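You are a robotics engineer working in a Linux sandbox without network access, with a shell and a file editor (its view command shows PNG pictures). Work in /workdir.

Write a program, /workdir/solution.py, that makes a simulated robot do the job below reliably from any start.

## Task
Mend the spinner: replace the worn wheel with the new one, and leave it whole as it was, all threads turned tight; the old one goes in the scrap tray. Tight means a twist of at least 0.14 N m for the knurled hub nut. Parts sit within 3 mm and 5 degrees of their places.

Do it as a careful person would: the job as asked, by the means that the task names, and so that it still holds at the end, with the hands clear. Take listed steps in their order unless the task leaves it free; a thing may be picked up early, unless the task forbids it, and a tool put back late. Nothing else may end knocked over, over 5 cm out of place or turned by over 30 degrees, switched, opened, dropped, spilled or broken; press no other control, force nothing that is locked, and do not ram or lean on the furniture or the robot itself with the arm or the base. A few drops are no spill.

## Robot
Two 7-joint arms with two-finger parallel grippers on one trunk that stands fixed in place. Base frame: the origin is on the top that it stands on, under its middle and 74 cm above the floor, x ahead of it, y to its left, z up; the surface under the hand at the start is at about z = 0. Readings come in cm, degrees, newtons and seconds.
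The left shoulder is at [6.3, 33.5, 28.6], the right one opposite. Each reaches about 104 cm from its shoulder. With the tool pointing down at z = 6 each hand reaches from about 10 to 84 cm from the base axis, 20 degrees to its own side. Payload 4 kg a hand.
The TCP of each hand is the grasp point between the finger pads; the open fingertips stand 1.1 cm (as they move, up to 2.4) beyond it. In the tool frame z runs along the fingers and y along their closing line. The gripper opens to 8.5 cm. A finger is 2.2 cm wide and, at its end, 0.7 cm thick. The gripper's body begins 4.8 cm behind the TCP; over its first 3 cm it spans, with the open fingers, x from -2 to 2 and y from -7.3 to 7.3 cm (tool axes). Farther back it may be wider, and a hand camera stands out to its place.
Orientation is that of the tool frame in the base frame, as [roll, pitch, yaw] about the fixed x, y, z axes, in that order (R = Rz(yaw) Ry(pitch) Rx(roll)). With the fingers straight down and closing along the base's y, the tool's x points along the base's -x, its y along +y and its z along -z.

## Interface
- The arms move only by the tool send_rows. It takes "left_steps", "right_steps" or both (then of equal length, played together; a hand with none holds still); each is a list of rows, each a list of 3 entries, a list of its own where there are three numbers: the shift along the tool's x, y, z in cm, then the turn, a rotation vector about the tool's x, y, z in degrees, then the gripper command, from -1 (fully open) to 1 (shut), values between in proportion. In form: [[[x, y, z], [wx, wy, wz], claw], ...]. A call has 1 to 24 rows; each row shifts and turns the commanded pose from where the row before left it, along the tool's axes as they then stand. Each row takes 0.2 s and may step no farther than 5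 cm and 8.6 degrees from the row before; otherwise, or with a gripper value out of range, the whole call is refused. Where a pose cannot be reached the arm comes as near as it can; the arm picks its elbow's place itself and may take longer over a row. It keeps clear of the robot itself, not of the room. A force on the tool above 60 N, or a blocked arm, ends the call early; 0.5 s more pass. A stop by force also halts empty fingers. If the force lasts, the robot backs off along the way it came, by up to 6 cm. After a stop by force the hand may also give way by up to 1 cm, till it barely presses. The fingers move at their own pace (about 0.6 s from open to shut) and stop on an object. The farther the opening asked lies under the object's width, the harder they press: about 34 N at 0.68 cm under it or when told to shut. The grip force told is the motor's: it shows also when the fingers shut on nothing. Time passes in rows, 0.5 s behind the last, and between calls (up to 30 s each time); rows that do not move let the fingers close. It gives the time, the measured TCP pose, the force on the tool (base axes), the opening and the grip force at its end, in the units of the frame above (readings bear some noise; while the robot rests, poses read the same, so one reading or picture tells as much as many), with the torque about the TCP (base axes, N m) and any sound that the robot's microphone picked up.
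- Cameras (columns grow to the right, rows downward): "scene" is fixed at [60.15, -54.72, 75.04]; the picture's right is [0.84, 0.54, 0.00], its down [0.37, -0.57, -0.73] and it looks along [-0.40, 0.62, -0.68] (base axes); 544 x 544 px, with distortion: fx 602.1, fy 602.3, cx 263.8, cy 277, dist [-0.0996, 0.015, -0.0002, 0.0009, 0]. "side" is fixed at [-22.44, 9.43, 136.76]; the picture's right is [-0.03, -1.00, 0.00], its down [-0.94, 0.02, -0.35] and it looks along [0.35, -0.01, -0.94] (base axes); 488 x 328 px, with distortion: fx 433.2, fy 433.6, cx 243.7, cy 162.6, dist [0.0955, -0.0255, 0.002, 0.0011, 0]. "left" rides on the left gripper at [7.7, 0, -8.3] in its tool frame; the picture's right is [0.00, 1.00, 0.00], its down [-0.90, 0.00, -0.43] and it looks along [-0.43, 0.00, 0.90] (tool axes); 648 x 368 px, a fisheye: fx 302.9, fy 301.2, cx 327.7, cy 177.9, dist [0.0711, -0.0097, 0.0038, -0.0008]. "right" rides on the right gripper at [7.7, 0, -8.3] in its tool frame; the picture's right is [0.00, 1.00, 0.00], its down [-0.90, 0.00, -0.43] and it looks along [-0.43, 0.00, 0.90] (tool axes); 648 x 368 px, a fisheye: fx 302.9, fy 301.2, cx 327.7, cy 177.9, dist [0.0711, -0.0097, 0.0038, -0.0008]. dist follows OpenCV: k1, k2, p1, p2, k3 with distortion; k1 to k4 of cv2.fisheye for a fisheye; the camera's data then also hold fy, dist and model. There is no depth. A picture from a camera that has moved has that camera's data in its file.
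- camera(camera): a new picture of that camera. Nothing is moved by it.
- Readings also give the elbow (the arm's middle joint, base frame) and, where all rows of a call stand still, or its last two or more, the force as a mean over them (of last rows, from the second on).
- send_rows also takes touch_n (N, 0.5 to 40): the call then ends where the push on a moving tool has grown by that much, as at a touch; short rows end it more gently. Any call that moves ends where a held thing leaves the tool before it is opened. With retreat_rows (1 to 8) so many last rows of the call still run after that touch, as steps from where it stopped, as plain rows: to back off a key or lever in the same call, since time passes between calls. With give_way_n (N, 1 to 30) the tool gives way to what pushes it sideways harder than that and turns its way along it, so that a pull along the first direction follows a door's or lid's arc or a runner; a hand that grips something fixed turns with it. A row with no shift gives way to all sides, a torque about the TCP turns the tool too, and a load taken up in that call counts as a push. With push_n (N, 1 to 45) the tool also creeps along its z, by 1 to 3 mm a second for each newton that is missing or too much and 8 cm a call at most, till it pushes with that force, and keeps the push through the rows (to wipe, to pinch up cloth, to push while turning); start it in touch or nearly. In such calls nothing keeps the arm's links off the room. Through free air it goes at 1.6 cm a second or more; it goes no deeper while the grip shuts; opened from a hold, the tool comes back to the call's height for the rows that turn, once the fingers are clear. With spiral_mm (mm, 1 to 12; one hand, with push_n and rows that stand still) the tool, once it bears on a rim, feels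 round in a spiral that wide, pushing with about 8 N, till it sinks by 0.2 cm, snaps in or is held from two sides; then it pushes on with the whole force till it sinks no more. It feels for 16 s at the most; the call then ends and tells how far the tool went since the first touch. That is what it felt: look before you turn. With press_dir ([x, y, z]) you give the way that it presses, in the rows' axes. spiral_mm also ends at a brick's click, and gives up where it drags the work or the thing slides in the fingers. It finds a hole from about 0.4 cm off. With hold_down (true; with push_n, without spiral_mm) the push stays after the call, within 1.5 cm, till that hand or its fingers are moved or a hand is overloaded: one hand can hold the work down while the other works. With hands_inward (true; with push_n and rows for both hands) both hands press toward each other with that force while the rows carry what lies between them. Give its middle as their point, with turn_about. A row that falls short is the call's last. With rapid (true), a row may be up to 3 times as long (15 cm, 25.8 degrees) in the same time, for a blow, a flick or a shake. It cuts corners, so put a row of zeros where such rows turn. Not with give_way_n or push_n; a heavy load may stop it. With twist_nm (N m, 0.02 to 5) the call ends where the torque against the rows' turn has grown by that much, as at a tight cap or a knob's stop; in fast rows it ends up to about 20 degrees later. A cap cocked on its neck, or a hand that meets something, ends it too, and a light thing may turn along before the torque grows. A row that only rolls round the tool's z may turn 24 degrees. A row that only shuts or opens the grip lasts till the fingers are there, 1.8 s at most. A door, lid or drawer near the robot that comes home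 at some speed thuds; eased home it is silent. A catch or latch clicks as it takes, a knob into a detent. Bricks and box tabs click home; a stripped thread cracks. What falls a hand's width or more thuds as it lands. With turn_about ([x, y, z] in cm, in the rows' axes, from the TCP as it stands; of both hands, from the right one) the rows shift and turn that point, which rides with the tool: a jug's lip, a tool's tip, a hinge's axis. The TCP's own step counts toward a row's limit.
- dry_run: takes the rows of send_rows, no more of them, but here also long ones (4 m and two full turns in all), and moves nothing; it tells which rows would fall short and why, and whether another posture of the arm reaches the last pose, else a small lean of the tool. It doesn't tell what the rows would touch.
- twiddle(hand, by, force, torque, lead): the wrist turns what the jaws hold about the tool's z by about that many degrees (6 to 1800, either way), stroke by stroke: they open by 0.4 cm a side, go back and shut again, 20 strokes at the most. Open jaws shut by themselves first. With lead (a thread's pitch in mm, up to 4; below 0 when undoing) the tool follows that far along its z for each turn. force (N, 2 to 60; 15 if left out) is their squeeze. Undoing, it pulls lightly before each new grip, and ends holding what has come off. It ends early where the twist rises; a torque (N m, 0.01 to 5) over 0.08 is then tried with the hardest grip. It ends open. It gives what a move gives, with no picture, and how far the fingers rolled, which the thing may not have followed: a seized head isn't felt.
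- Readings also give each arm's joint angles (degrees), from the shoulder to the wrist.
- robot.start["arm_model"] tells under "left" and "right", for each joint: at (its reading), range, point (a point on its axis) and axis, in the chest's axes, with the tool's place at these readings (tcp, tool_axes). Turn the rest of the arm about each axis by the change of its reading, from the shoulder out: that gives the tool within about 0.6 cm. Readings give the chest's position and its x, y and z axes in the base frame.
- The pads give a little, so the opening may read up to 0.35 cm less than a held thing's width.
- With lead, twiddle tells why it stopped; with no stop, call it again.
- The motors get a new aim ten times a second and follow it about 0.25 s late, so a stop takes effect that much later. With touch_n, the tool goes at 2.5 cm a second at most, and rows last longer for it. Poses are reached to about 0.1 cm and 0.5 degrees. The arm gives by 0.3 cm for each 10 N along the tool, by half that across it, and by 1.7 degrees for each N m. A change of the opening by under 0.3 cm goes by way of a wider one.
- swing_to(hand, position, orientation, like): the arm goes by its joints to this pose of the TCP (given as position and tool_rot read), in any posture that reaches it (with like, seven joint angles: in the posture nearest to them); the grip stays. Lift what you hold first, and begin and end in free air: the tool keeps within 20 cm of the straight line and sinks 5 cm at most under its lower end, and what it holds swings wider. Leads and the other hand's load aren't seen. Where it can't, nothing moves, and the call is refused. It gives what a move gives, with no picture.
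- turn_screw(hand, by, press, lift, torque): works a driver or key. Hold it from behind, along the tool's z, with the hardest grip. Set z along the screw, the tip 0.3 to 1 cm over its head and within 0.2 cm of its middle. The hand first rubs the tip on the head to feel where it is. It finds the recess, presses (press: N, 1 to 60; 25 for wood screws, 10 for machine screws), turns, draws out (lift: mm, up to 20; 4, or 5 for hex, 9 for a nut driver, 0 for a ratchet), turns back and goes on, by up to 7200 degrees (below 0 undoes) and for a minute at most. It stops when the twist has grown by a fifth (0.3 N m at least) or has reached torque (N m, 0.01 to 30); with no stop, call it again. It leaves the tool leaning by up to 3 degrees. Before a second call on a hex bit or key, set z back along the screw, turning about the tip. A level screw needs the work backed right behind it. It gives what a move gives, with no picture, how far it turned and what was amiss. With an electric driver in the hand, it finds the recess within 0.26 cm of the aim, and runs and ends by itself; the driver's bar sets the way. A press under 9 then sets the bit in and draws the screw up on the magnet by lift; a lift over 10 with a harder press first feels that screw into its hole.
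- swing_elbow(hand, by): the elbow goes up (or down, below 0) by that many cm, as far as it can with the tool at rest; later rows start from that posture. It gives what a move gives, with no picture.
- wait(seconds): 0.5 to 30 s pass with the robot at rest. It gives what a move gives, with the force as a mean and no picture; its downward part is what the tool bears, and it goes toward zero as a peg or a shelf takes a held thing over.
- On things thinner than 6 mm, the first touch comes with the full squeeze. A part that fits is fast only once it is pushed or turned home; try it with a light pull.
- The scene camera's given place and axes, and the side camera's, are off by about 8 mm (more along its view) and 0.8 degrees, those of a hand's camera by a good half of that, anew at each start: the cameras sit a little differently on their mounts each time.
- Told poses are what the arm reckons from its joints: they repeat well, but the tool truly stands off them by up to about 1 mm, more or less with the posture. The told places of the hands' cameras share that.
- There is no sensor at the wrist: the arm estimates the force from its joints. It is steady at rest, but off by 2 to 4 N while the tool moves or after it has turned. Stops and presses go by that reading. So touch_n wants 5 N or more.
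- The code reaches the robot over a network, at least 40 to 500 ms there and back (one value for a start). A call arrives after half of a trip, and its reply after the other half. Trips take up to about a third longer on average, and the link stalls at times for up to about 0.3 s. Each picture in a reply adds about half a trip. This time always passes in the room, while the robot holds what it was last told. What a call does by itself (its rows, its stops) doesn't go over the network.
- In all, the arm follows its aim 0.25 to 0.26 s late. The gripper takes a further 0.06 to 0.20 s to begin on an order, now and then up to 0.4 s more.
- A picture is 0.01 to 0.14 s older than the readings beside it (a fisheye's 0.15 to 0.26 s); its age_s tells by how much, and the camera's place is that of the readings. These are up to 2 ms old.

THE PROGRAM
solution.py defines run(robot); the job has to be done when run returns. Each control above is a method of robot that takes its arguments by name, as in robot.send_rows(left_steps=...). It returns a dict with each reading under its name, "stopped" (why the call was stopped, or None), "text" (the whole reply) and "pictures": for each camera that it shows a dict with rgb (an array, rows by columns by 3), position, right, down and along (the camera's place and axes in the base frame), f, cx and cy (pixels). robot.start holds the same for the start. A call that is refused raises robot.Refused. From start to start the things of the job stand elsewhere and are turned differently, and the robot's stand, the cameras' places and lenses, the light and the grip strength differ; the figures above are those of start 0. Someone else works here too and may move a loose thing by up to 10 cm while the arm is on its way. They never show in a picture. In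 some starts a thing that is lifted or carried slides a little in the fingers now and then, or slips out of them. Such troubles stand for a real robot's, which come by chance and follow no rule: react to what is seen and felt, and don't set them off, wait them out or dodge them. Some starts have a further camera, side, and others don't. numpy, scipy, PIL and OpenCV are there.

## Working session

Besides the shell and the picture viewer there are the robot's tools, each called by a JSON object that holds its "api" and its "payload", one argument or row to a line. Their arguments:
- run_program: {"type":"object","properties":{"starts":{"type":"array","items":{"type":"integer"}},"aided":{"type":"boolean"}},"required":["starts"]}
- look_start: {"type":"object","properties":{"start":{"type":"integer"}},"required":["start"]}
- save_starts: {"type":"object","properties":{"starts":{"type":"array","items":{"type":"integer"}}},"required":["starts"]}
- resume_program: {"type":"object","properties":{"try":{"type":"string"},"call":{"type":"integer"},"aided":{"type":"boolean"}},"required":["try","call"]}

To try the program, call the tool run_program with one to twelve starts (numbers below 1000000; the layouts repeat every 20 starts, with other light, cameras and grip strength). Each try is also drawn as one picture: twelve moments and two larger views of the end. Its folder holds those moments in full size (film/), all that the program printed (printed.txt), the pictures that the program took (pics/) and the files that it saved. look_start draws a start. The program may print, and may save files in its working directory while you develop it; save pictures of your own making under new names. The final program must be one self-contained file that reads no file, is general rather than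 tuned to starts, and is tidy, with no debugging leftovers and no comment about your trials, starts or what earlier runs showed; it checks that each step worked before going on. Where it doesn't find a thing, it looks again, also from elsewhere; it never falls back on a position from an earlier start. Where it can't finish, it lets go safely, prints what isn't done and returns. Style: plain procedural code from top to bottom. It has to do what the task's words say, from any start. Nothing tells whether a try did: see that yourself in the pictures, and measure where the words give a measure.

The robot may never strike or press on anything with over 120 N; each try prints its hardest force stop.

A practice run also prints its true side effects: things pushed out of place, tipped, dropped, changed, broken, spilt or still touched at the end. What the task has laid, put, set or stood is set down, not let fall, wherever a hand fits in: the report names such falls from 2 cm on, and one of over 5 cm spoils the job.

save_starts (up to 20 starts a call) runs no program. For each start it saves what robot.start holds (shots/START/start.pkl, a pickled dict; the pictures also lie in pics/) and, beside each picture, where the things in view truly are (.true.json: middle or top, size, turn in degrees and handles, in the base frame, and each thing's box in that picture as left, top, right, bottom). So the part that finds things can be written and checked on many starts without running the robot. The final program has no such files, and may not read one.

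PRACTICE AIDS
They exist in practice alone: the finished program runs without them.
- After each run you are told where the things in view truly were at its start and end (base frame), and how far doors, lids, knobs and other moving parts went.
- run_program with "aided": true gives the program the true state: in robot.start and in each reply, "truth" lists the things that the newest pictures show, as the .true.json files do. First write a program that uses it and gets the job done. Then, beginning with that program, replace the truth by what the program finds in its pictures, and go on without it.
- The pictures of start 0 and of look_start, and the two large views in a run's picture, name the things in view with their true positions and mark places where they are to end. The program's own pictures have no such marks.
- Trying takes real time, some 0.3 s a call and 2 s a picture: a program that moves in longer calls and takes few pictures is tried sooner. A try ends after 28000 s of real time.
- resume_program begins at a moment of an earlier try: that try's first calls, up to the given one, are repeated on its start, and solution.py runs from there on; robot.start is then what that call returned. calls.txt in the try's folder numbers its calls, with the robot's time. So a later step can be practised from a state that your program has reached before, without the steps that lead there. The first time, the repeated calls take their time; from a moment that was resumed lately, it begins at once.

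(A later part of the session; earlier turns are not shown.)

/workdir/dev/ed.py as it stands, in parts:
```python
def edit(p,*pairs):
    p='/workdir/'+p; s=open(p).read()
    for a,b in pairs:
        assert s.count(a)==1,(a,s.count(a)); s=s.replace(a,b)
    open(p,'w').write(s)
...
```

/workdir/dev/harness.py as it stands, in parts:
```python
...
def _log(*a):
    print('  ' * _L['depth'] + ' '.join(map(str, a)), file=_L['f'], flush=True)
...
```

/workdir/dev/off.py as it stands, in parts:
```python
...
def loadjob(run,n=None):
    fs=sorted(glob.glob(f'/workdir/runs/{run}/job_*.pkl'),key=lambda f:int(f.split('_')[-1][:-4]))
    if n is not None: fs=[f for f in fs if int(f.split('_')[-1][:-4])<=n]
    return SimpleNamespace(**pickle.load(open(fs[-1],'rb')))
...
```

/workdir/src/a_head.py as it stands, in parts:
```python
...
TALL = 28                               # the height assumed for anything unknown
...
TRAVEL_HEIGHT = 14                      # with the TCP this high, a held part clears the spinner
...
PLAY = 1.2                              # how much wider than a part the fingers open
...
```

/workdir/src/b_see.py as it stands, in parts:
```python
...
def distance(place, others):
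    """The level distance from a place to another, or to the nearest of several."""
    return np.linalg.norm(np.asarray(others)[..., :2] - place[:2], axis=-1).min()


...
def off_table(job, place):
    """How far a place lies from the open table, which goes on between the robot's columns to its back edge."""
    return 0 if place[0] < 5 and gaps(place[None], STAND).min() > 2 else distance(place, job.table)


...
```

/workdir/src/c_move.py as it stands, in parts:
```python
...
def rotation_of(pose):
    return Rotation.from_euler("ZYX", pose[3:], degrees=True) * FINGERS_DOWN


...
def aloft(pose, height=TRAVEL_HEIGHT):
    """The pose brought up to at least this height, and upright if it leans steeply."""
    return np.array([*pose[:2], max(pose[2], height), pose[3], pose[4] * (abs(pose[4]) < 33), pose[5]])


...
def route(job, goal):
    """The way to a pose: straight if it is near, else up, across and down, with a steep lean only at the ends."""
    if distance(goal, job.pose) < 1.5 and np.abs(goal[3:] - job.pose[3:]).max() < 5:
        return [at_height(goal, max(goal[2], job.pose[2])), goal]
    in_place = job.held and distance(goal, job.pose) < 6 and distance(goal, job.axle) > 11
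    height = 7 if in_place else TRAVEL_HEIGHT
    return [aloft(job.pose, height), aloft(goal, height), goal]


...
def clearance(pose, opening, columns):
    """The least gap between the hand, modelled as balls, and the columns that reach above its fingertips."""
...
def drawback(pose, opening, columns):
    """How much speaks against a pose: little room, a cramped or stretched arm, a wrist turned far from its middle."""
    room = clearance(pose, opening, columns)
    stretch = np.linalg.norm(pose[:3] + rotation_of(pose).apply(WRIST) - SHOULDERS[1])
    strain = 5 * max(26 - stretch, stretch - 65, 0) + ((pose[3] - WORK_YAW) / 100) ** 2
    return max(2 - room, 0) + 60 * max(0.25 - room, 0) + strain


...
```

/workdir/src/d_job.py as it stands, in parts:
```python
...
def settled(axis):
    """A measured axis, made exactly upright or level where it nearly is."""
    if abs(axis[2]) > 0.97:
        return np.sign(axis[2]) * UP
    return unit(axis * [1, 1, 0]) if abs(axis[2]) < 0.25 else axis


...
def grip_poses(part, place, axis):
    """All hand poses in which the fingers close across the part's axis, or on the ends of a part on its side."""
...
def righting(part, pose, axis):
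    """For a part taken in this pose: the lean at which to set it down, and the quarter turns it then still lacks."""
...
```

```bash
cd /workdir && cat src/d_job.py
```

```text
# ---------------------------------------------------------------- finding a part again

def look_round(job, part, spot):
    """Take pictures of a spot from three sides, as far as the hand gets round it."""
    views = []
    job.opening = 8.5
    for side in (WORK_YAW + 90, WORK_YAW, WORK_YAW - 90):
        poses = [pose_for([*spot[:2], 1], [-2, 0, away], side + aside, lean)
                 for away in (13, 19, 30) for aside in (-30, 0, 30) for lean in (0, 15, -15)]
        with suppress(OutOfReach):
            travel(job, choose_pose(job, poses, job.opening, part,
                                    lambda pose: pose[2] / 2 + abs(pose[3] - side) / 15 + abs(pose[4]) / 5))
        views.append(look(job))
    return views


def settled(axis):
    """A measured axis, made exactly upright or level where it nearly is."""
    if abs(axis[2]) > 0.97:
        return np.sign(axis[2]) * UP
    return unit(axis * [1, 1, 0]) if abs(axis[2]) < 0.25 else axis


def felt_on_axle(job, part):
    """Feel for the part's top with the fingertips astride the axle, and note its height. Tells whether it is there."""
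    job.opening = max(part.width / 2 - 0.3, 1.3)
    pose = pose_for([*job.axle, part.seat + part.height / 2], [0, 0, tip_reach(job.opening)], job.pose[3])
    move(job, at_height(pose, job.pose[2]), at_height(pose, min(job.pose[2], TRAVEL_HEIGHT)))
    proud = feel_down(job, pose[2], beyond=0.5, step=0.3)
    job.places[part.name], job.axes[part.name] = np.append(job.axle, part.seat + proud), UP
    return proud > -0.25


def search(job, part):
    """Find a part that has slipped or been moved: on the axle, near where it was last, then all over the table."""
    last = job.places[part.name]
    if distance(last, job.axle) < 10 and felt_on_axle(job, part):
        return
    sweep = [(spot, 14) for spot in (job.axle, job.tray.middle, *SWEEP) if distance(spot, job.table) < 4]
    for spot, radius in [(last, 20), (last, 80), *sweep]:
        near = radius < 80
        views = look_round(job, part, spot) if near else [overlook(job, lookout) for lookout in LOOKOUTS]
        for score, place, axis in suspects(job, views, part, spot, radius):
            if not near or distance(place, spot) > (7 if score > part.sure + 0.15 else 2):
                closer = suspects(job, look_round(job, part, place), part, place, 4)
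                score, place, axis = closer[0] if closer else (0, place, axis)
            if score > part.sure:
                turned = part.ends_alike and axis @ job.axes[part.name] < 0
                job.places[part.name], job.axes[part.name] = place, settled(-axis if turned else axis)
                return
    raise Stuck(f"the {part.name} cannot be found")


def see_again(job, part):
    """Measure the place of a part just under the hand. Tells whether it was seen there."""
    place, score = fit([look(job)], part, job.places[part.name], 1.5, axis=job.axes[part.name])
    if score > 0.36:
        job.places[part.name] = place
    return score > 0.36


# ---------------------------------------------------------------- taking and leaving a part

def on_axle(job, part):
    place = job.places[part.name]
    return distance(place, job.axle) < 0.5 and place[2] > 4


def pinch(part, axis, yaw):
    """The width that fingers at this yaw close on, and the way from the part's middle to where they do."""
    if abs(axis @ [-np.sin(np.radians(yaw)), np.cos(np.radians(yaw)), 0]) > 0.7:
        return part.height, np.zeros(3)
    radius, bottom, top = part.solids[0]
    return 2 * radius, (bottom + top) / 2 * axis


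def off_ground(pose, opening, ground):
    """The pose, raised if a corner of the fingers would touch the ground."""
    corners = rotation_of(pose).apply([[side, 0, tip_reach(opening)] for side in (-1.1, 1.1)])
    return raised(pose, max(ground + 0.1 - pose[2] - corners[:, 2].min(), 0))


def grip_pose(part, place, axis, yaw, lean):
    """The hand pose that grips a part; leaning fingers take a low one with their lower corners."""
    width, offset = pinch(part, axis, yaw)
    bite = part.bite + 0.25 * (abs(axis[2]) < 0.7)
    for aside in np.array([0, 0.3, 0.6, 0.85]) * -np.sign(lean):
        pose = pose_for(place + offset, [aside, 0, tip_reach(width) - bite], yaw, lean)
        clear = off_ground(pose, width, place[2] - half_height(part, axis))
        if clear[2] == pose[2]:
            break
    return clear


def grip_poses(part, place, axis):
    """All hand poses in which the fingers close across the part's axis, or on the ends of a part on its side."""
    if abs(axis[2]) == 1:
        return [grip_pose(part, place, axis, yaw, lean) for yaw in YAWS for lean in LEANS]
    heading = np.degrees(np.arctan2(axis[1], axis[0]))
    across, endwise = (np.arange(YAWS[0] + (heading + turn - YAWS[0]) % 180, YAWS[-1], 180) for turn in (0, 90))
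    turns = [(yaw, lean) for yaw in across for lean in LEANS] + [(yaw, 0) for yaw in endwise if abs(axis[2]) < 0.5]
    return [grip_pose(part, place, axis, *turn) for turn in turns]


def righting(part, pose, axis):
    """For a part taken in this pose: the lean at which to set it down, and the quarter turns it then still lacks."""
    x, y, z = rotation_of(pose).inv().apply(axis)
    lean = np.degrees(np.arctan2(x, -z)) if abs(y) < 0.7 else 89.9
    if part in (NEW_WHEEL, WORN_WHEEL):
        lean = (lean + 90) % 180 - 90
    lacking = int(np.ceil((abs(lean) - LEANS[-1] - 3) / 90))
    return lean - 90 * np.sign(lean) * lacking, lacking


def held_place(job):
    pose = measured(job)
    return pose[:3] + rotation_of(pose).apply(job.held.point)


def close_on(job, part):
    """Shut the fingers and note how the part lies in them. Tells whether they closed on it."""
    axis = job.axes[part.name]
    lean, lacking = righting(part, job.pose, axis)
    set_opening(job, 0)
    pose, width = measured(job), job.reading["right_gripper_width"]
    back = rotation_of(pose).inv()
    if -0.35 < width - pinch(part, axis, pose[3])[0] < 0.2:
        job.held = SimpleNamespace(part=part, width=width, lean=lean, lacking=lacking, axis=back.apply(axis),
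                                   point=back.apply(job.places[part.name] - pose[:3]) * [1, 0, 1])
    return job.held is not None


def let_go(job, part):
    """Open the fingers and raise them clear of the part."""
    if job.held:
        job.places[part.name] = held_place(job)
        job.axes[part.name] = settled(rotation_of(job.pose).apply(job.held.axis))
    job.held = None
    set_opening(job, part.width + PLAY)
    move(job, raised(job.pose, 2 * half_height(part, job.axes[part.name]) + 1), step=1.5)


def rake_out(job, part):
    """Draw a part that the fingers cannot get round into the open, with the shut fingertips on its top."""
    place, axis = job.places[part.name], job.axes[part.name]
    columns = obstacles(job, part)
    columns = columns[columns[:, 2] > place[2]]
    way = max(spokes(UP, 24), key=lambda way: gaps(place + np.outer([1, 2, 3, 4], way), columns).min(1).sum())
    top = place + half_height(part, axis) * UP + abs(axis[2]) * part.width / 4 * way
    job.opening = 0
    poses = [pose_for(top, [corner, 0, tip_reach(job.opening)], yaw, lean)
             for yaw in YAWS for lean in LEANS for corner in (-1, 1) if corner * lean <= 0]
    pose = choose_pose(job, poses, job.opening, part)
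    travel(job, at_height(pose, max(pose[2] + 2, AXLE_TOP)))
    if feel_down(job, pose[2], beyond=0.3, step=0.4) < 0.5:
        pressed = raised(job.pose, -0.2)
        send(job, rows_through(job, [pressed, pressed + np.append(4 * way, STILL)], 0.25), touch_n=20)
        job.places[part.name] = place + 4 * way


def reach_round(job, part, lean):
    """Bring the open fingers round a part, if possible in a new way and so that it will stand upright at this lean."""
    place, axis = job.places[part.name], job.axes[part.name]

    def cost(pose):
        upright_at, lacking = righting(part, pose, axis)
        tries = sum((np.abs(pose - other) < [1.5, 1.5, 1.5, 25, 10, 10]).all() for other in job.tried)
        return 15 * lacking + 12 * tries + min(abs(upright_at - lean), 20) / 4 + abs(pose[4]) / 15

    job.opening = part.width + PLAY
    pose = choose_pose(job, grip_poses(part, place, axis), job.opening, part, cost)
    job.tried.append(pose)
    above = raised(pose, 2 * half_height(part, axis) + 1)
    while above[2] < TRAVEL_HEIGHT and clearance(above, job.opening, obstacles(job, part)) < 0.8:
        above = raised(above, 1)
    travel(job, above)
    if not on_axle(job, part):
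        if abs(axis[2]) == 1 and not see_again(job, part) and len(job.tried) == 1:
            raise Slipped
        if distance(place, job.places[part.name]) > 0.8:
            return False
        pose = grip_pose(part, job.places[part.name], axis, *pose[3:5])
        job.opening = pinch(part, axis, pose[3])[0] + PLAY
        move(job, at_height(pose, above[2]))
    if feel_down(job, pose[2], step=0.4) < part.slide / 2:
        return True
    move(job, above, step=1.5)
    if not on_axle(job, part) and clearance(pose, job.opening, obstacles(job, part)) < 1:
        rake_out(job, part)
        raise Slipped
    return False


def take(job, part, lean):
    """Take a part from the axle or from wherever it lies. Tells whether it is in the fingers."""
    threaded = on_axle(job, part)
    if threaded and part is NUT:
        unscrew_nut(job)
    elif not reach_round(job, part, lean):
        return False
    if not close_on(job, part):
        let_go(job, part)
        raise Slipped
    if threaded:
        move(job, raised(job.pose, max(AXLE_TOP + 0.8 + part.height / 2 - held_place(job)[2], 0)), step=0.4)
    return True


def set_down(job, part, spots):
    """Carry the held part to the handiest of these spots and leave it there. Tells whether there was room."""
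    held, columns = job.held, obstacles(job, part)
    rest = (part.width if held.lacking == 1 else part.height) / 2

    def cost(pose):
        place = pose[:3] + rotation_of(pose).apply(held.point)
        rank = np.linalg.norm(spots - place[:2], axis=1).argmin()
        if not held.lacking:
            return 3 * rank + abs(pose[3] - job.pose[3]) / 60
        axis = settled(rotation_of(pose).apply(held.axis))
        return 3 * rank + min(3 * drawback(grip, part.width + PLAY, columns) + 50 * righting(part, grip, axis)[1]
                              for grip in grip_poses(part, np.append(place[:2], rest), axis) if grip[4] % 45 == 0)

    poses = [off_ground(pose_for([*spot, ground + rest], held.point, yaw, held.lean), held.width, ground)
             for spot, ground in zip(spots, ground_at(job, spots)) for yaw in YAWS]
    pose = choose_pose(job, poses, part.width + PLAY, part, cost)
    travel(job, raised(pose, 3.0))
    if feel_down(job, pose[2] + part.slide, step=0.5) > 0.15:
        job.walls = np.vstack([job.walls, [*held_place(job), 2]])
        return False
    feel_down(job, pose[2], beyond=0.6, step=0.12)
    let_go(job, part)
    job.places[part.name][2] = ground_at(job, job.places[part.name]) + rest
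    if held.lacking or abs(held.lean) > 33 or not see_again(job, part):
        search(job, part)
    return True


# ---------------------------------------------------------------- the nut's thread

def regrip_nut(job, yaw):
    """Open the fingers, roll back to this yaw, and line up with the nut."""
    job.opening, job.held = NUT.width + PLAY, None
    send(job, [row(job)] + roll_rows(job, job.pose[3] - yaw))
    move(job, grip_pose(NUT, job.places[NUT.name], UP, yaw, 0))


def turn_nut(job, degrees, step=16, **options):
    """Grip the nut, turn it, and note its new height. Returns why the turn stopped early, if it did."""
    job.opening, before = 0, job.pose[3]
    stopped = send(job, [row(job)] + roll_rows(job, degrees, step) + [row(job)], **options)
    if job.reading["right_gripper_width"] < NUT.width - 0.35:
        let_go(job, NUT)
        raise Slipped
    height = job.places[NUT.name][2] + PITCH * (job.pose[3] - before) / 360
    job.places[NUT.name] = np.append(job.axle, np.clip(height, NUT.seat, AXLE_TOP + 0.2))
    return stopped


def nut_is_free(job):
    """Tell by a light pull whether the gripped nut is off its thread. If so, it is left lifted a little."""
    before = measured(job)[2]
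    send(job, [row(job, [0, 0, -0.25])])
    return measured(job)[2] - before > 0.13 and not send(job, [row(job, [0, 0, -0.15])] * 3, touch_n=6)


def unscrew_nut(job):
    """Undo the nut stroke by stroke until it follows a light pull."""
    job.opening = NUT.width + PLAY
    pose = grip_pose(NUT, job.places[NUT.name], UP, WORK_YAW - STROKE / 2, 0)
    travel(job, raised(pose, 2))
    feel_down(job, pose[2], step=0.4)
    for _ in range(30):
        turn_nut(job, -STROKE)
        before = measured(job)[2]
        if nut_is_free(job):
            job.places[NUT.name][2] += measured(job)[2] - before
            return
        regrip_nut(job, pose[3])
    raise Stuck("the hub nut does not come off")


def borne_twist(job):
    """The most twist that the nut bears, from the drop in the torque each time the fingers let go of it.

    The twist rises and falls every 30 degrees as the fingers slip over the knurls; two such rounds are averaged.
    """
    twists = []
    for _ in range(8):
        turn_nut(job, 7.5, step=4)
        wound_up = job.reading["right_ft_torque"][2]
        set_opening(job, NUT.width + 0.6)
        twists.append(wound_up - job.reading["right_ft_torque"][2])
    return np.reshape(twists, (2, 4)).mean(0).max()


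def screw_nut(job):
    """Turn the nut, held on the start of its thread, until it is tight. Tells whether the thread took."""
    yaw = job.pose[3]
    job.places[NUT.name] = held_place(job)
    if job.places[NUT.name][2] < NUT.seat + 0.35:   # only a nut that is upside down slides over the thread
        job.held.axis *= -1
        return False
    turn_nut(job, STROKE, push_n=5)
    send(job, [row(job, [0, 0, -0.3])])     # takes the push off
    if nut_is_free(job):
        return False
    for _ in range(22):
        down = job.places[NUT.name][2] <= NUT.seat
        regrip_nut(job, yaw)
        turn_nut(job, STROKE - 60 * down)
        if down and borne_twist(job) > TIGHT:
            return True
    raise Stuck("the hub nut does not turn tight")


# ---------------------------------------------------------------- the steps

def survey(job):
    """Find the spinner, the tray, the new wheel and the free table, and learn how the camera sits."""
    cap = wheel = None
    views = []
    for lookout in LOOKOUTS:
        views.append(overlook(job, lookout))
        job.plate = job.plate or find_rectangle(views[-1], PLATE)
        cap = find_cap(views[-1], job.plate) if job.plate else None
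        if cap is not None:
            break
    else:
        raise Stuck("the spinner cannot be found")

    sightings = []
    job.opening = 8.5
    for point, yaw in (([4, 7, 14], -30), ([0.5, 0, 3], -30), ([0.5, 0, 3], -120), ([0.5, 0, 3], -210),
                       ([4, -6, 8], -180)):
        move(job, pose_for(cap, point, yaw))
        view = look(job)
        place, score = fit([view], CAP, cap, 2.0, depth=1.5)
        if score > 0.3:
            sightings.append((view, place))
    if len(sightings) < 4:
        raise Stuck("the hub cap cannot be made out from near")
    job.mount, job.axle = calibrate(sightings)

    job.plate = find_rectangle(remount(views[-1], job.mount), PLATE) or job.plate
    for k, lookout in enumerate(LOOKOUTS):
        view = remount(views[k], job.mount) if k < len(views) else overlook(job, lookout)
        job.tray = job.tray or find_rectangle(view, TRAY)
        wheel = find_new_wheel(view, job.plate) if wheel is None else wheel
        if job.tray and wheel is not None:
            break
    else:
        raise Stuck("the new wheel or the scrap tray cannot be found")
    job.places = {part.name: np.append(job.axle, part.seat) for part in PARTS}
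    job.axes = {part.name: UP for part in PARTS}
    job.places[NEW_WHEEL.name] = job.first_wheel = wheel
    job.first_views = [remount(view, job.mount) for view in views + [view for view, _ in sightings]]
    job.table, job.walls = map_table(job, job.first_views[0])


def park(job, part):
    """Leave the held part on a free spot of the table. Tells whether it stands upright."""
    for _ in range(4):
        if set_down(job, part, free_spots(job, part)):
            return job.axes[part.name][2] == 1
    raise Stuck(f"there is no room to set the {part.name} down")


def in_tray(job, part):
    """Look for the tray anew, and tell whether the part is seen in it."""
    for lookout in LOOKOUTS:
        view = overlook(job, lookout)
        tray = find_rectangle(view, TRAY)
        if tray:
            job.tray = tray
            place, score = fit([view], part, [*tray.middle, TRAY.floor + part.height / 2], 5)
            return score > 0.3 and within(tray, place, -part.width / 2 + 0.5)
    raise Stuck("the scrap tray cannot be found")


def scrap(job, part):
    """Lay the held part in the scrap tray. Tells whether it lies there."""
    if not set_down(job, part, job.tray.middle[None]):
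        park(job, part)
    return in_tray(job, part)


def tray_lean(job, part):
    """The lean that the hand needs to reach into the tray."""
    place = np.append(job.tray.middle, TRAY.floor + part.height / 2)
    return choose_pose(job, grip_poses(part, place, UP), part.width + PLAY, part)[4]


def lower_onto_axle(job, part):
    """Lower the held part over the axle, feeling round where it catches. Tells whether it got to its height."""
    goal = job.pose[2] + (AXLE_TOP + 0.2 if part is NUT else part.seat) - held_place(job)[2]
    for leeway in (0.17, part.slide, part.slide, part.slide):
        feel_down(job, goal, beyond=0.3)
        send(job, [row(job)] * 3, push_n=part.push)
        if measured(job)[2] < goal + leeway:
            return True
        send(job, [row(job)] * 2, push_n=part.push, spiral_mm=4)
    return False


def mount(job, part):
    """Fit the held part on the axle; one that won't go on is set down for a new grip. Tells whether it sits."""
    yaw = WORK_YAW + STROKE / 2 if part is NUT else WORK_YAW
    travel(job, pose_for([*job.axle, AXLE_TOP + 0.7 + part.slide + part.height / 2], job.held.point, yaw))
    if not lower_onto_axle(job, part) or (part is NUT and not screw_nut(job)):
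        move(job, at_height(job.pose, TRAVEL_HEIGHT), step=0.5)
        park(job, part)
        return False
    let_go(job, part)
    if not felt_on_axle(job, part):
        raise Slipped
    return job.places[part.name][2] < part.seat + 0.13


def bring(job, part, deliver):
    """Take a part and deliver it, beginning again whenever it slips, has been moved or needs a better grip."""
    job.tried, lost, twisted = [], False, False
    for _ in range(25):
        try:
            if twisted:
                twisted = False
                overlook(job, LOOKOUTS[0])
            if lost:
                search(job, part)
                lost = False
                if deliver is scrap and within(job.tray, job.places[part.name], -2.5):
                    return
            lean = tray_lean(job, part) if deliver is scrap else 0
            if not (job.held or take(job, part, lean)):
                continue
            if job.held.lacking or abs(job.held.lean - lean) > 3:
                if park(job, part) and deliver is park:
                    return
            elif deliver(job, part):
                return
        except Slipped:
            lost = True
            set_opening(job, min(job.reading["right_gripper_width"] + 0.6, 8.5))
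            send(job, rows_through(job, [aloft(job.pose)], 3.0))
        except OutOfReach:
            twisted = True
    raise Stuck(f"the {part.name} could not be brought to its place")


def withdraw(job):
    """Stand down whatever is still held, and take the hand clear."""
    held, job.held = job.held, None
    if held:
        feel_down(job, 2.0)
    set_opening(job, min(job.reading["right_gripper_width"] + PLAY, 8.5))
    send(job, rows_through(job, [aloft(job.pose, 25)], 2.0))


def run(robot):
    job = SimpleNamespace(robot=robot, reading=robot.start, opening=8.5, held=None, mount=np.zeros(6),
                          plate=None, tray=None)
    job.pose = measured(job)
    steps = [("take off", park, CAP), ("take off", park, NUT), ("take off", park, BUSH), ("scrap", scrap, WORN_WHEEL),
             ("fit", mount, NEW_WHEEL), ("fit", mount, BUSH), ("screw on", mount, NUT), ("fit", mount, CAP)]
    try:
        clear_the_table(job)
        survey(job)
        while steps:
            _, deliver, part = steps[0]
            bring(job, part, deliver)
            steps.pop(0)
            if not steps and not in_tray(job, WORN_WHEEL):
                steps.append(("scrap", scrap, WORN_WHEEL))
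        print("The spinner is mended and the worn wheel lies in the scrap tray.")
    except (Stuck, robot.Refused) as trouble:
        print(f"Stopped: {trouble}.")
        print("Not done: " + ", ".join(f"{verb} the {part.name}" for verb, _, part in steps) + ".")
    withdraw(job)
```

```bash
cd /workdir && cat dev/build.py && cat dev/off.py && ls dev runs/033_start83 | head -100 && sed -n 415,430p runs/033_start83/calls.txt | cut -c1-220
```

```text
import glob,sys
src=''.join(open(f).read() for f in sorted(glob.glob('/workdir/src/*.py')))
if 'final' not in sys.argv:
    src+='''
_BOTH='survey bring park scrap mount take search look_round felt_on_axle lower_onto_axle unscrew_nut screw_nut withdraw rake_out'.split()
_RESULT='let_go borne_twist fit calibrate find_rectangle choose_pose suspects'.split()
'''+open('/workdir/dev/harness.py').read()
    for f in sys.argv[1:]: src+=open(f).read()
open('/workdir/solution.py','w').write(src)
compile(src,'solution.py','exec')
print(len(src.splitlines()),'lines')
# offline helpers
import glob,json,pickle,sys,time
import numpy as np,cv2
np.set_printoptions(precision=2,suppress=True,linewidth=200)
exec(''.join(open(f).read() for f in sorted(glob.glob('/workdir/src/*.py'))))
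def loadpic(png):
    d=json.load(open(png[:-4]+'.json'));d=d.get('camera',d) if isinstance(d.get('camera'),dict) else d
    d['rgb']=cv2.imread(png)[...,::-1].copy()
    if 'f' not in d: d['f']=d['fx']
    return d
def draw(view,part,p,im,axis=UP,col=(255,0,255),sc=1,off=(0,0)):
    for x,y in project(view,p+outline(part,view.eye-p,axis)[0]): cv2.circle(im,(int((x-off[0]+.5)*sc),int((y-off[1]+.5)*sc)),1 if sc>1 else 0,col,-1)
def crop(view,part,p,axis=UP,half=60,sc=2,text='',dots=True):
    c=project(view,np.array(p,float)).round().astype(int)
    im=cv2.getRectSubPix(np.uint8(view.picture['rgb']),(2*half+1,2*half+1),(float(c[0]),float(c[1])))
    im=cv2.resize(im,None,fx=sc,fy=sc,interpolation=cv2.INTER_CUBIC)
    if dots: draw(view,part,p,im,axis,sc=sc,off=c-half)
    cv2.putText(im,text,(2,12),0,.42,(0,255,255),1);return im
def tile(ims,cols,out='/workdir/pics/a.png'):
    ims=list(ims);H=max(i.shape[0] for i in ims);W=max(i.shape[1] for i in ims)
    ims=[np.pad(i,((0,H-i.shape[0]),(0,W-i.shape[1]),(0,0))) for i in ims]
    while len(ims)%cols: ims.append(ims[0]*0)
    cv2.imwrite(out,np.vstack([np.hstack(ims[i:i+cols]) for i in range(0,len(ims),cols)])[...,::-1])
def loadjob(run,n=None):
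    fs=sorted(glob.glob(f'/workdir/runs/{run}/job_*.pkl'),key=lambda f:int(f.split('_')[-1][:-4]))
    if n is not None: fs=[f for f in fs if int(f.split('_')[-1][:-4])<=n]
    return SimpleNamespace(**pickle.load(open(fs[-1],'rb')))
def loadview(run,n,job): return make_view(loadpic(f'/workdir/runs/{run}/pics/{n:03d}_right.png'),job.mount)
def truth(run,n): return pickle.load(open(f'/workdir/runs/{run}/truth_{n}.pkl','rb'))
def shots(run): return sorted(int(f.split('_')[-1][:-4]) for f in glob.glob(f'/workdir/runs/{run}/truth_*.pkl'))
def picfile(run,n):
    ns=shots(run);fs=sorted(glob.glob(f'/workdir/runs/{run}/pics/*.png'),key=lambda f:int(f.split('/')[-1].split('_')[0]))
    return fs[len(fs)-len(ns)+ns.index(n)]
def loadview(run,n,job): return make_view(loadpic(picfile(run,n)),job.mount)
dev:
b43
bench.py
build.py
drops
e
ed.py
ev
exp1.py
exp10.py
exp11.py
exp12.py
harness.py
inject.py
lg
lib0.py
lib1.py
mont.py
off.py
res
rounds.py
t20.py
t21.py
t22.py
t23.py
t24.py
t25.py
t26.py
t27.py
t28.py
t29.py
t30.py
t31.py
t32.py
t33.py
t34.py
t35.py
t36.py
t37.py
t38.py
t39.py
t40.py
t41.py
t42.py
t43.py
t44.py
t45.py
t46.py
t47.py
t48.py
t49.py
undef.py
vis0.py

runs/033_start83:
calls.txt
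film
film.png
first.pkl
job_144.pkl
job_15.pkl
job_150.pkl
job_152.pkl
job_161.pkl
job_167.pkl
job_173.pkl
job_175.pkl
job_184.pkl
job_191.pkl
job_197.pkl
job_2.pkl
job_20.pkl
job_206.pkl
job_212.pkl
job_221.pkl
job_226.pkl
job_234.pkl
job_235.pkl
job_240.pkl
job_252.pkl
job_258.pkl
job_259.pkl
job_26.pkl
job_269.pkl
job_271.pkl
job_277.pkl
job_278.pkl
job_28.pkl
job_285.pkl
job_287.pkl
job_293.pkl
job_294.pkl
job_297.pkl
job_298.pkl
job_306.pkl
job_312.pkl
job_320.pkl
job_329.pkl
job_335.pkl
job_343.pkl
415 1013.9 s dry_run
416 1019.3 s send_rows
417 1020.8 s send_rows
418 1020.9 s camera
419 1021.1 s dry_run
420 1025.2 s send_rows
421 1025.3 s camera
422 1025.5 s dry_run
423 1029.6 s send_rows
424 1029.7 s camera
425 1030.0 s dry_run
426 1035.5 s send_rows
427 1036.9 s send_rows
428 1037.0 s camera
429 1037.3 s dry_run
430 1041.3 s send_rows
```

```bash
cd /workdir && cat dev/harness.py 2>/dev/null | head -150; cat dev/inject.py; cat dev/e; cat dev/res; cat dev/lg
```

```text
# ======== development harness ========
import time as _time, traceback as _tb, pickle as _pk, functools as _ft
_L = {'f': None, 'depth': 0, 'n': 0, 't': 0, 'truth': {}, 't0': _time.time(), 'cap': 3000}
np.set_printoptions(precision=2, suppress=True, linewidth=250)
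def _log(*a):
    print('  ' * _L['depth'] + ' '.join(map(str, a)), file=_L['f'], flush=True)
def _s(x):
    if isinstance(x, SimpleNamespace):
        if hasattr(x, 'middle'): return f'{x.name}@{x.middle}'
        return getattr(x, 'name', '')
    if isinstance(x, (float, np.floating)): return '%.3f' % x
    if isinstance(x, np.ndarray): return str(x) if x.size < 10 else f'<{x.shape}>'
    if isinstance(x, (list, tuple)): return '(' + ' '.join(map(_s, x)) + ')' if len(x) < 7 else f'<{len(x)}>'
    if callable(x): return x.__name__
    return str(x)[:80]
def _wrap(name, both):
    f = globals()[name]
    @_ft.wraps(f)
    def g(*a, **k):
        for x in a:
            if isinstance(x, SimpleNamespace) and hasattr(x, 'robot'): _L['job'] = x
        args = ' '.join(filter(None, map(_s, a))) + ''.join(f' {q}={_s(v)}' for q, v in k.items())
        if both:
            _log(f'>{name} {args} [call {_L["n"]}]'); _L['depth'] += 1
            if 'job' in _L:
                _pk.dump({q: v for q, v in vars(_L['job']).items() if q not in ('robot', 'first_views')}, open(f'job_{_L["n"]}.pkl', 'wb'))
                if hasattr(_L['job'], 'first_views') and 'fv' not in _L:
                    _L['fv'] = 1; _pk.dump([v.picture for v in _L['job'].first_views], open('first.pkl', 'wb'))
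        if name in ('lower_onto_axle', 'let_go') and _L['truth'] and _L['job'].held:
            j = _L['job']; j.robot.camera(camera='right')
            for n, t in _L['truth'].items():
                if j.held.part.name in n: _log('INHAND', name, n, rotation_of(j.pose).inv().apply(t['centre'] - held_place(j)), 'tilt', t['tilt'])
        try: r = f(*a, **k)
        except Slipped:
            _log('SLIPPED in', name); raise
        finally:
            if both: _L['depth'] -= 1
        extra = ''
        if name == 'fit':
            if len(a[0]) > 1 or a[3] in (0.1, 0.3): return r
            for n, t in _L['truth'].items():
                if a[1].name in n: extra = f' err {r[0] - t["centre"]}'
        if r is not None and name != 'look_round': _log(f'<{name} {"" if both else args} = {_s(r)}{extra}')
        return r
    globals()[name] = g
for _n in _BOTH:
    if _n in globals(): _wrap(_n, True)
for _n in _RESULT:
    if _n in globals(): _wrap(_n, False)
class _Proxy:
    def __init__(s, r): s.r = r; s.start = r.start; s.Refused = r.Refused
    def __getattr__(s, name):
        def call(**k):
            _L['n'] += 1
            if _time.time() - _L['t0'] > _L['cap'] and not _L.get('over'):
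                _L['over'] = True; raise TimeoutError('harness time cap')
            try: r = getattr(s.r, name)(**k)
            except s.r.Refused as e:
                _log(f'#{_L["n"]} {name} REFUSED {e}'); raise
            opts = {q: v for q, v in k.items() if not q.endswith('steps') and q not in ('like', 'orientation', 'position')}
            head = f'#{_L["n"]} {name.replace("send_rows", "rows")}{len(k.get("right_steps", [])) or ""} {opts or ""}'
            if name == 'camera':
                _L['truth'] = {t['name']: t for t in r.get('truth', []) if 'centre' in t and t['name'] != 'leaflet'}
                _log(head, ' | '.join(f'{n.split()[-1] if "wheel" not in n else n.split()[0]} {t["centre"]} y{t["yaw"]:.0f} t{t["tilt"]}' for n, t in _L['truth'].items()))
                _pk.dump(_L['truth'], open(f'truth_{_L["n"]}.pkl', 'wb'))
            elif name == 'dry_run':
                _log(head, 'SHORT ' + r['text'][:150].replace('\n', ' ') if 'fall short' in r['text'] else 'ok')
            else:
                _L['t'] = r['t']
                ex = {q: v for q, v in r.items() if not q.startswith(('left_', 'right_', 'chest', 'right joints', 'left joints', 'stopped in')) and q not in ('text', 'pictures', 't', 'stopped', 'truth', 'arm_model')}
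                st = r['stopped'] or ''
                if 'as much as was asked' in st and 'force' in st: st = 'TOUCH'
                _log(head, f't{r["t"]:.0f}', measured(SimpleNamespace(reading=r)), 'F', r['right_force'], 'Tz', r['right_ft_torque'][2], 'w', r['right_gripper_width'], 'g', round(r['right_gripper_force']), 'j7', r['right_joint angles'][6], 'ez', round(r['right_elbow'][2]), st, ex or '')
            return r
        return call
_run = run
def run(robot):
    _L['f'] = open('log.txt', 'w'); t0 = _time.time(); p = _Proxy(robot)
    try: _run(p)
    except Exception:
        _log(_tb.format_exc()); print(_tb.format_exc()[-600:])
    p.camera(camera='right')
    print('sim', _L['t'], 'real', round(_time.time() - t0), 'calls', _L['n'])

def _resume(robot, path):
    job = SimpleNamespace(**_pk.load(open(path, 'rb')))
    job.first_views = [make_view(q, job.mount) for q in _pk.load(open(path.rsplit('/', 1)[0] + '/first.pkl', 'rb'))]
    if not hasattr(job, 'first_wheel'): job.first_wheel = _pk.load(open(path.rsplit('/', 1)[0] + '/job_15.pkl', 'rb'))['places']['new wheel']
    job.robot = robot; job.reading = robot.wait(seconds=0.5); job.pose = measured(job)
    for p in (CAP, NUT, BUSH, NEW_WHEEL, WORN_WHEEL):
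        if job.held and job.held.part.name == p.name: job.held.part = p
    return job

# ---- practice drops of my own
_travel = travel
_rng = [None, 0]
def travel(job, goal):
    if _rng[0] is None: _rng[0] = np.random.default_rng(int(_time.time() * 1000) % 2**31)
    r = _rng[0]
    if job.held and _rng[1] < 3 and abs(job.pose[4]) < 20 and abs(goal[4]) < 20 and not job.held.lacking and r.random() < (0.4 if job.held.part is NUT else 0.35):
        _rng[1] += 1
        mid = at_height(job.pose + r.uniform(0.25, 0.75) * (goal - job.pose), 14)
        mid[3] = WORK_YAW; mid[4] = r.uniform(-15, 15)
        _travel(job, mid)
        _log('INJECT')
        job.robot.send_rows(right_steps=[[[0, 0, 0], [0, 0, 0], -1]] * 3)
        set_opening(job, 0)
    _travel(job, goal)
#!/bin/bash
/workdir/dev/ev "$@" | sed -E 's/ look@[0-9]+//g; s/ spiral@[0-9]+/ sp/g; s/( take@[0-9]+)( take@[0-9]+){2,}/\1…/g' | grep -vE '\] (sp ?)+$' | sed -z 's/\n *\[hub nut mount\] tw/ tw/g' | cut -c1-600
#!/bin/bash
# res RUN CALL PART STEP [nosearch]: build a solution that goes on with one step from that call
cat > /tmp/exp.py <<F

def _run(robot):
    job = _resume(robot, '/workdir/runs/$1/job_$2.pkl')
    if '$5' == '': search(job, $3)
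    bring(job, $3, $4)
    print('STEP DONE')
F
python /workdir/dev/build.py /tmp/exp.py
#!/usr/bin/env python3
# lg RUN FROM TO [thing]: compact log between call numbers
import sys,re
run,a,b=sys.argv[1],int(sys.argv[2]),int(sys.argv[3]);thing=sys.argv[4] if len(sys.argv)>4 else None
n=0;short=0
for l in open(f'/workdir/runs/{run}/log.txt'):
    l=re.sub(r'\s+',' ',l.strip());m=re.match(r'#(\d+)',l)
    if m: n=int(m.group(1))
    if not a<=n<=b or re.match(r'#\d+ dry_run\d* ok|<(take|park|mount|lower|scrap|suspects|make_out)|SLIPPED',l): continue
    if 'SHORT' in l:
        short+=1
        if short>1: continue
    else:
        if short>1: print(f'  ({short} short)')
        short=0
    if ' camera ' in l:
        parts=l.split('} ',1)[-1].split(' | ');l=f'#{n} cam '+' | '.join(p for p in parts if (p.startswith(thing) if thing else not p.startswith('tray')))
    l=re.sub(r' F \[[^]]*, ([^],]*)\] Tz \S+',r' Fz\1',l);l=re.sub(r' g \d+ j7 \S+ ez \d+','',l);l=re.sub(r"\{'touch_n': [\d.]+\}",'T',l);l=re.sub(r"\{'head pan[^}]*\}",'',l)
    l=re.sub(r' t\d+ \[',' [',l);l=re.sub(r'<choose_pose.*= ','choose ',l);l=re.sub(r'<fit .*axis=','fit ',l);l=re.sub(r'\[call \d+\]','',l)
    l=l.replace(', ',',').replace('[ ','[').replace(' ]',']').replace('; the commanded pose is now the measured one','').replace('. ',' ').replace('.]',']')
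    print(l[:190])
```

```bash
cd /workdir && dev/lg 033_start83 398 432 nut | cut -c1-170; cat > /tmp/t.py <<'E'
exec(open('/workdir/dev/off.py').read())
job=loadjob('033_start83',423)
print(job.axle, job.walls[:, :2][np.abs(job.walls[:,1]-5)<3])
print('table max x at y=5', job.table[np.abs(job.table[:,1]-5)<1,0].max())
for pose in ([47,5,19,-210,-15,0],):
    pose=np.array(pose,float);print(clearance(pose,8.5,job.walls),off_table(job,pose))
E
python /tmp/t.py; grep -i leaflet runs/033_start83/*.txt | head -5; ls runs/033_start83/*.json runs/033_start83/*.txt
```

```text
#398 cam nut [24.0,-9.1,1.3] y-150 t90
choose [37.47 12.41 31 -120 0 0]
#400 rows17 [37.46 12.31 30.99 -120.1 0.2 0.1] Fz-1.7 w 8.48
#401 cam nut [24.0,-9.1,1.3] y-150 t90
choose [35.23 11.39 14.07 -210 15 0]
#403 rows17 [35.22 11.35 14.13 -210 14.9 -0] Fz-1.6 w 8.48
#404 cam nut [24.0,-9.1,1.3] y-150 t90
>look_round hub nut [40.11 16.35 2.42] 
choose [35.52 19 13.04 -30 -15 0]
#406 rows24 [35.55 19.01 14.04 -30 -15.1 0.1] Fz-0.9 w 8.48
#407 rows4 [35.51 18.94 13.05 -30.1 -15.1 0.1] Fz-1.3 w 8.48
#408 cam nut [24.0,-9.1,1.3] y-150 t90
choose [37.52 14.86 19.87 -150 15 0]
#410 rows21 [37.52 14.87 19.9 -149.9 15 0.1] Fz-1.1 w 8.48
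#411 cam nut [24.0,-9.1,1.3] y-150 t90
choose [37.52 17.84 19.87 -210 15 0]
#413 rows13 [37.57 17.81 19.83 -210.1 15.3 0] Fz-0.8 w 8.48
#414 cam nut [24.0,-9.1,1.3] y-150 t90
>look_round hub nut [40.83 8.47 1.42] 
choose [36.25 11.11 13.04 -30 -15 0]
#416 rows24 [36.25 11.08 13.98 -29.6 -14.8 -0.2] Fz-1.7 w 8.48
#417 rows4 [36.28 11.09 13.05 -29.7 -14.8 -0.3] Fz-2.8 w 8.48
#418 cam nut [24.0,-9.1,1.3] y-150 t90
choose [41.83 10.2 31 -120 0 0]
#420 rows17 [41.89 10.16 31 -120.1 0.1 -0.3] Fz-1.3 w 8.48
#421 cam nut [24.0,-9.1,1.3] y-150 t90
choose [46.76 5.04 18.83 -210 -15 0]
#423 rows17 [46.78 4.97 18.82 -209.9 -14.9 -0.1] Fz-0.9 w 8.48
#424 cam nut [24.0,-9.1,1.3] y-150 t90
>look_round hub nut [22 2.01] 
choose [20.26 3.01 14 -30 0 0]
#426 rows24 [20.24 3.05 14.08 -30.1 -0.1 0.1] Fz-3.3 w 8.48
#427 rows4 [20.24 3.05 14.04 -30.1 -0 -0.2] Fz-1.9 w 8.48
#428 cam nut [24.0,-9.1,1.3] y-150 t90
choose [23 3.74 14 -120 0 0]
#430 rows17 [23.05 3.77 14.05 -120.2 0.1 -0.1] Fz-2.6 w 8.48
#431 cam nut [24.0,-9.1,1.3] y-150 t90
choose [23.73 1.01 14 -210 0 0]
[22.    2.01] [[-2.  7.]
 [-1.  7.]
 [ 0.  7.]
 [ 1.  6.]
 [ 1.  7.]
 [ 2.  5.]
 [ 2.  6.]
 [ 2.  7.]
 [ 3.  3.]
 [ 3.  4.]
 [ 3.  5.]
 [ 3.  6.]
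 [ 3.  7.]
 [ 4.  3.]
 [ 4.  4.]
 [ 4.  5.]
 [ 5.  3.]
 [38.  3.]
 [38.  4.]
 [39.  3.]
 [39.  4.]
 [39.  5.]
 [40.  5.]
 [41.  5.]
 [41.  6.]
 [42.  5.]
 [42.  6.]
 [42.  7.]
 [43.  6.]]
table max x at y=5 35.0
1.2059898729495884 7.810249675906654
runs/033_start83/calls.txt
runs/033_start83/log.txt
runs/033_start83/printed.txtls: cannot access 'runs/033_start83/*.json': No such file or directory
```

```bash
cd /workdir && cp -r src /tmp/src_033 && cat > /tmp/e.py <<'E'
exec(open('/workdir/dev/ed.py').read())
edit('src/c_move.py',
('''    height = 7 if in_place else TRAVEL_HEIGHT
    return [aloft(job.pose, height), aloft(goal, height), goal]
''','''    for height in (7 if in_place else TRAVEL_HEIGHT, TALL + 3):
        across = [aloft(job.pose, height), aloft(goal, height)]
        room = [clearance(pose, job.opening, job.walls) for pose in np.linspace(*across, 12)]
        if min(room) > min(room[0], room[-1], 1) - 1:
            break
    return [*across, goal]
'''))
edit('src/d_job.py',
('''                 for away in (13, 19, 30) for aside in (-30, 0, 30) for lean in (0, 15, -15)]
''','''                 for away in (13, 19, 32) for aside in (-30, 0, 30) for lean in (0, 15, -15)]
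        poses = [pose for pose in poses if pose[2] > TALL or off_table(job, pose) < 2.5]
'''),
('''            if score > part.sure:
                turned''','''            if score > part.sure - 0.05 * (distance(place, last) < 3):
                turned'''),
('return 15 * lacking + 12 * tries','return 30 * lacking + 12 * tries'),
('''        axis = settled(rotation_of(pose).apply(held.axis))
        return 3 * rank + min(3 * drawback(grip, part.width + PLAY, columns) + 50 * righting(part, grip, axis)[1]
                              for grip in grip_poses(part, np.append(place[:2], rest), axis) if grip[4] % 45 == 0)
''','''        axis = settled(rotation_of(pose).apply(held.axis))
        next_grip = min(3 * drawback(grip, part.width + PLAY, columns) + 50 * righting(part, grip, axis)[1]
                        for grip in grip_poses(part, np.append(place[:2], rest), axis) if grip[4] % 45 == 0)
        return 3 * rank + next_grip + 5 * sum(distance(place, other) < 4 for other in job.tried[:-1])
'''))
E
python /tmp/e.py && awk 'length>120' src/*.py; python dev/undef.py; cat >> dev/harness.py <<'E'

_travel0 = travel
def travel(job, goal):
    way = route(job, goal)
    if len(way) == 3 and min(way[0][2], way[1][2]) > TALL and min(job.pose[2], goal[2]) < TALL:
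        _log('HIGHWAY', 'held' if job.held else 'empty', job.pose, goal)
    _travel0(job, goal)
E
cat dev/ev; dev/lg 033_start83 545 600 nut | cut -c1-150 | head -70
```

```text
undefined set() unused {'__getattr__', '_resume', '__init__'}
#!/usr/bin/env python3
# event summary: only what departs from the plain path
import sys,re,glob
import numpy as np
for pat in sys.argv[1:]:
  for d in sorted(glob.glob(f'/workdir/runs/{pat}*' if 'start' not in pat else f'/workdir/runs/{pat}'),key=lambda d:int(d.split('start')[1])):
    out=[];cur=''
    for l in open(d+'/log.txt'):
        l=l.strip();m=re.match(r'>(\w+) (.*)\[call (\d+)\]',l);c=re.match(r'#(\d+)',l)
        if c: n=c.group(1)
        if m and m.group(1)=='bring': cur=m.group(2).strip();takes=0;shown=False;continue
        e=None
        if m and m.group(1)=='take':
            takes+=1
            if takes>1: e='take@'+m.group(3)
        elif m and m.group(1) in('search','look_round'): e=m.group(1)[:4]+'@'+m.group(3)
        elif m and m.group(1)=='park' and 'park' not in cur: e='park@'+m.group(3)
        elif l.startswith('<suspects'): e=re.sub(r'(\.\d)\d+(?=[ \]])(?! \[)',r'\1',re.sub(r'\s+',' ',l.split('= ')[-1]).split(')')[0][1:]+')')
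        elif 'held thing left' in l: e='DROP@'+n
        elif 'REFUSED' in l: e='REFUSED@'+n
        elif 'INJECT' in l: e=l+'@'+n
        elif 'thud' in l or 'crack' in l: e=('thud@' if 'thud' in l else 'CRACK@')+n
        elif 'spiral_mm' in l: e='spiral@'+n
        elif l.startswith('<borne'): e='tw'+l.split('=')[1].strip()[:4]
        elif l.startswith('INHAND'):
            v=np.array(re.search(r'\[(.*)\]',l).group(1).split(),float);t=int(l.split()[-1])
            if np.linalg.norm(v)>0.27 or 2<t<178: e=f'{l.split()[1][:3]}{v.round(1).tolist()}t{t}@{n}'.replace(' ','')
        if e:
            if cur and not shown: out.append('\n   ['+cur+']');shown=True
            out.append(e)
    print('==',d.split('/')[-1],' '.join(out))
#545 cam nut [14.2,12.9,1.3] y121 t90
choose [16.05 14.7 14 -120 0 0]
#547 rows17 [16 14.72 13.97 -119.9 0 0.2] Fz0.0 w 8.53
#548 cam nut [14.2,12.9,1.3] y121 t90
choose [16.78 11.97 14 -210 0 0]
#550 rows17 [16.8 11.97 14.04 -210 0.1 0] Fz-0.2 w 8.53
#551 cam nut [14.2,12.9,1.3] y121 t90
>take hub nut 0 
choose [14.22 12.96 3.33 -147.33 0 0]
#553 rows14 [14.19 12.92 6.91 -147.4 -0.1 -0.2] Fz0.3 w 3.75
#554 rows4 [14.19 12.94 6.93 -147.4 -0.1 -0.2] Fz-0.1 w 3.75
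#555 rows10 T [14.26 12.89 3.33 -147.4 -0.2 -0.2] Fz-0.8 w 3.75
#556 rows1 [14.25 12.89 3.36 -147.4 -0.2 -0.2] Fz0.0 w 2.51
>park hub nut 
choose [14.99 12.99 3.14 -150 -0.05 0]
#558 rows6 [15.01 13 6.16 -150.1 -0 0.3] Fz-1.1 w 2.51
#559 rows5 T [15.03 12.93 3.88 -150.1 -0 0.3] Fz2.0 w 2.51
#560 rows11 T [14.99 12.97 3.38 -150.1 -0 0.3] Fz0.1 w 2.51 TOUCH
#561 rows8 T [14.99 12.97 3.38 -150.1 -0 0.3] Fz0.5 w 2.51 TOUCH
#562 cam nut [14.9,13.0,1.3] y119 t90
INHAND let_go knurled hub nut [-0.08 -0.08 0.24] tilt 90
#563 rows1 [14.99 12.97 3.37 -150.1 -0 0.3] Fz-0.1 w 3.81
#564 rows6 [14.98 12.96 6.93 -150.1 0 0.2] Fz0.7 w 3.81
>search hub nut 
>look_round hub nut [15.01 12.97 1.3] 
choose [13.27 13.97 14 -30 0 0]
#566 rows22 [13.33 13.89 13.97 -30.1 0.2 0.1] Fz-1.9 w 8.53
#567 cam nut [15.1,12.7,1.3] y119 t90
choose [16.01 14.7 14 -120 0 0]
#569 rows17 [15.98 14.68 14.02 -119.6 0.1 0] Fz-1.7 w 8.53
#570 cam nut [15.1,12.7,1.3] y119 t90
choose [16.74 11.97 14 -210 0 0]
#572 rows17 [16.74 12.02 14 -210.1 -0.2 -0.1] Fz-1.4 w 8.53
#573 cam nut [15.1,12.7,1.3] y119 t90
>take hub nut 0 
choose [15.06 12.69 3.33 -62 0 0]
#575 rows24 [15.09 12.61 6.95 -62.2 -0.2 0.1] Fz0.1 w 3.83
#576 rows1 [15.08 12.62 6.97 -62.2 -0.2 0.1] Fz-0.3 w 3.83
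#577 rows4 [15.08 12.62 6.97 -62.3 -0.2 0.1] Fz-0.6 w 2.16
#578 rows10 T [15.09 12.67 3.38 -62.2 -0.2 0.1] Fz-0.9 w 2.16
#579 rows1 [15.08 12.65 3.34 -61.8 -0.2 0.1] Fz-0.3 w 1.0
>park hub nut 
choose [15.02 12.96 3.16 -60 -0.1 0]
#581 rows6 [15.04 12.94 6.13 -59.8 -0.1 0.1] Fz-1.5 w 0.0 stopped in row 6 (right hand): the held thing left the tool
#582 rows1 [15.04 12.94 6.12 -59.8 -0.1 0.1] Fz-1.6 w 0.59
#583 rows3 [15.06 12.94 14.01 -59.8 -0.1 0.2] Fz-1.8 w 0.59
>search hub nut 
>look_round hub nut [15.04 12.84 2.88] 
choose [13.31 13.84 14 -30 0 0]
#585 rows9 [13.29 13.82 14.05 -30.3 -0.1 0.1] Fz0.1 w 8.53
#586 cam nut [14.7,13.3,1.3] y121 t90
choose [16.04 14.57 14 -120 0 0]
#588 rows17 [16.07 14.61 14.01 -120 0 -0.1] Fz0.7 w 8.53
#589 cam nut [14.7,13.3,1.3] y121 t90
choose [16.77 11.84 14 -210 0 0]
#591 rows17 [16.75 11.76 14.02 -209.9 -0.1 -0.2] Fz1.2 w 8.53
#592 cam nut [14.7,13.3,1.3] y121 t90
>take hub nut 0 
choose [14.64 13.35 3.39 -238.67 0 0]
#594 rows10 [14.69 13.32 6.98 -238.4 -0 0.1] Fz0.3 w 3.75
#595 rows4 [14.68 13.33 6.99 -238.9 0 0.1] Fz0.2 w 2.16
#596 rows10 T [14.64 13.38 3.37 -238.9 0 0] Fz-0.2 w 2.16
#597 rows1 [14.64 13.4 3.39 -238.9 0 0] Fz0.1 w 1.0
>park hub nut 
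choose [14.99 12.96 3.15 -105 -0.1 0]
#599 rows23 [14.99 12.98 6.17 -105.2 -0.1 0.1] Fz-1.3 w 1.0
#600 rows5 T [15.01 12.98 3.81 -105.2 -0.2 0.1] Fz-0.8 w 1.0
```

```bash
cd /workdir && sed -i "s/elif 'INJECT' in l: e=l+'@'+n/elif 'INJECT' in l or 'HIGHWAY' in l: e=l[:13]+'@'+n/" dev/ev && grep -n ">bring" runs/033_start83/log.txt && dev/res 033_start83 551 NUT mount nosearch
```

```text
32:>bring hub cap park [call 15]
140:>bring hub nut park [call 87]
329:>bring bush park [call 221]
351:>bring worn wheel scrap [call 234]
381:>bring new wheel mount [call 252]
413:>bring bush mount [call 271]
442:>bring hub nut mount [call 287]
1199 lines
```

{"api": "resume_program", "payload": {
  "try": "033_start83",
  "call": 551,
  "aided": true
}}

```text
start 83: the program ran to its end; ended at 1650 s after 120 calls; force stops 0; side effects: wr nut is still touched; picture: runs/034_start83/film.png
truly, at the start (base frame, cm): new wheel middle [28.5, 22.3, 1.0], turned -83.0 degrees; hub cap middle [22.0, 2.0, 8.0], turned -90.0 degrees; worn wheel middle [22.0, 2.0, 5.8], turned -90.0 degrees; scrap tray top [27.0, -25.0, 0.4], turned -90.0 degrees; leaflet middle [49.4, -3.2, 13.3], turned -105.0 degrees; scrap tray middle [27.0, -25.0, 1.3], turned -90.0 degrees
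truly, at the end (base frame, cm): new wheel middle [22.0, 2.0, 5.8], turned -86.0 degrees; brass axle bush middle [22.0, 2.0, 6.7], turned -86.0 degrees; knurled hub nut middle [22.0, 2.0, 8.1], turned 38.0 degrees; hub cap middle [22.0, 15.2, 1.1], turned -164.0 degrees; worn wheel middle [27.0, -24.7, 1.4], turned -75.0 degrees; scrap tray top [27.0, -25.0, 0.4], turned -90.0 degrees; leaflet middle [50.9, -4.1, 13.3], turned -108.0 degrees; scrap tray middle [27.0, -25.0, 1.3], turned -90.0 degrees
STEP DONE
sim 1649.9 real 449 calls 120
```

```bash
cd /workdir && dev/e 034 && cp -r src /tmp/src_034 && python dev/build.py final
```

```text
== 034_start83 
   [hub nut mount] park@6 sear@16 (0.584 [14.8 13. 0.6] [0. 0. 1.]) take@25 DROP@32 sear@34 (0.601 [11.6 15.2 0.7] [-0.0 -0.0 1. ]) take@43 sp tw0.33
1089 lines
```

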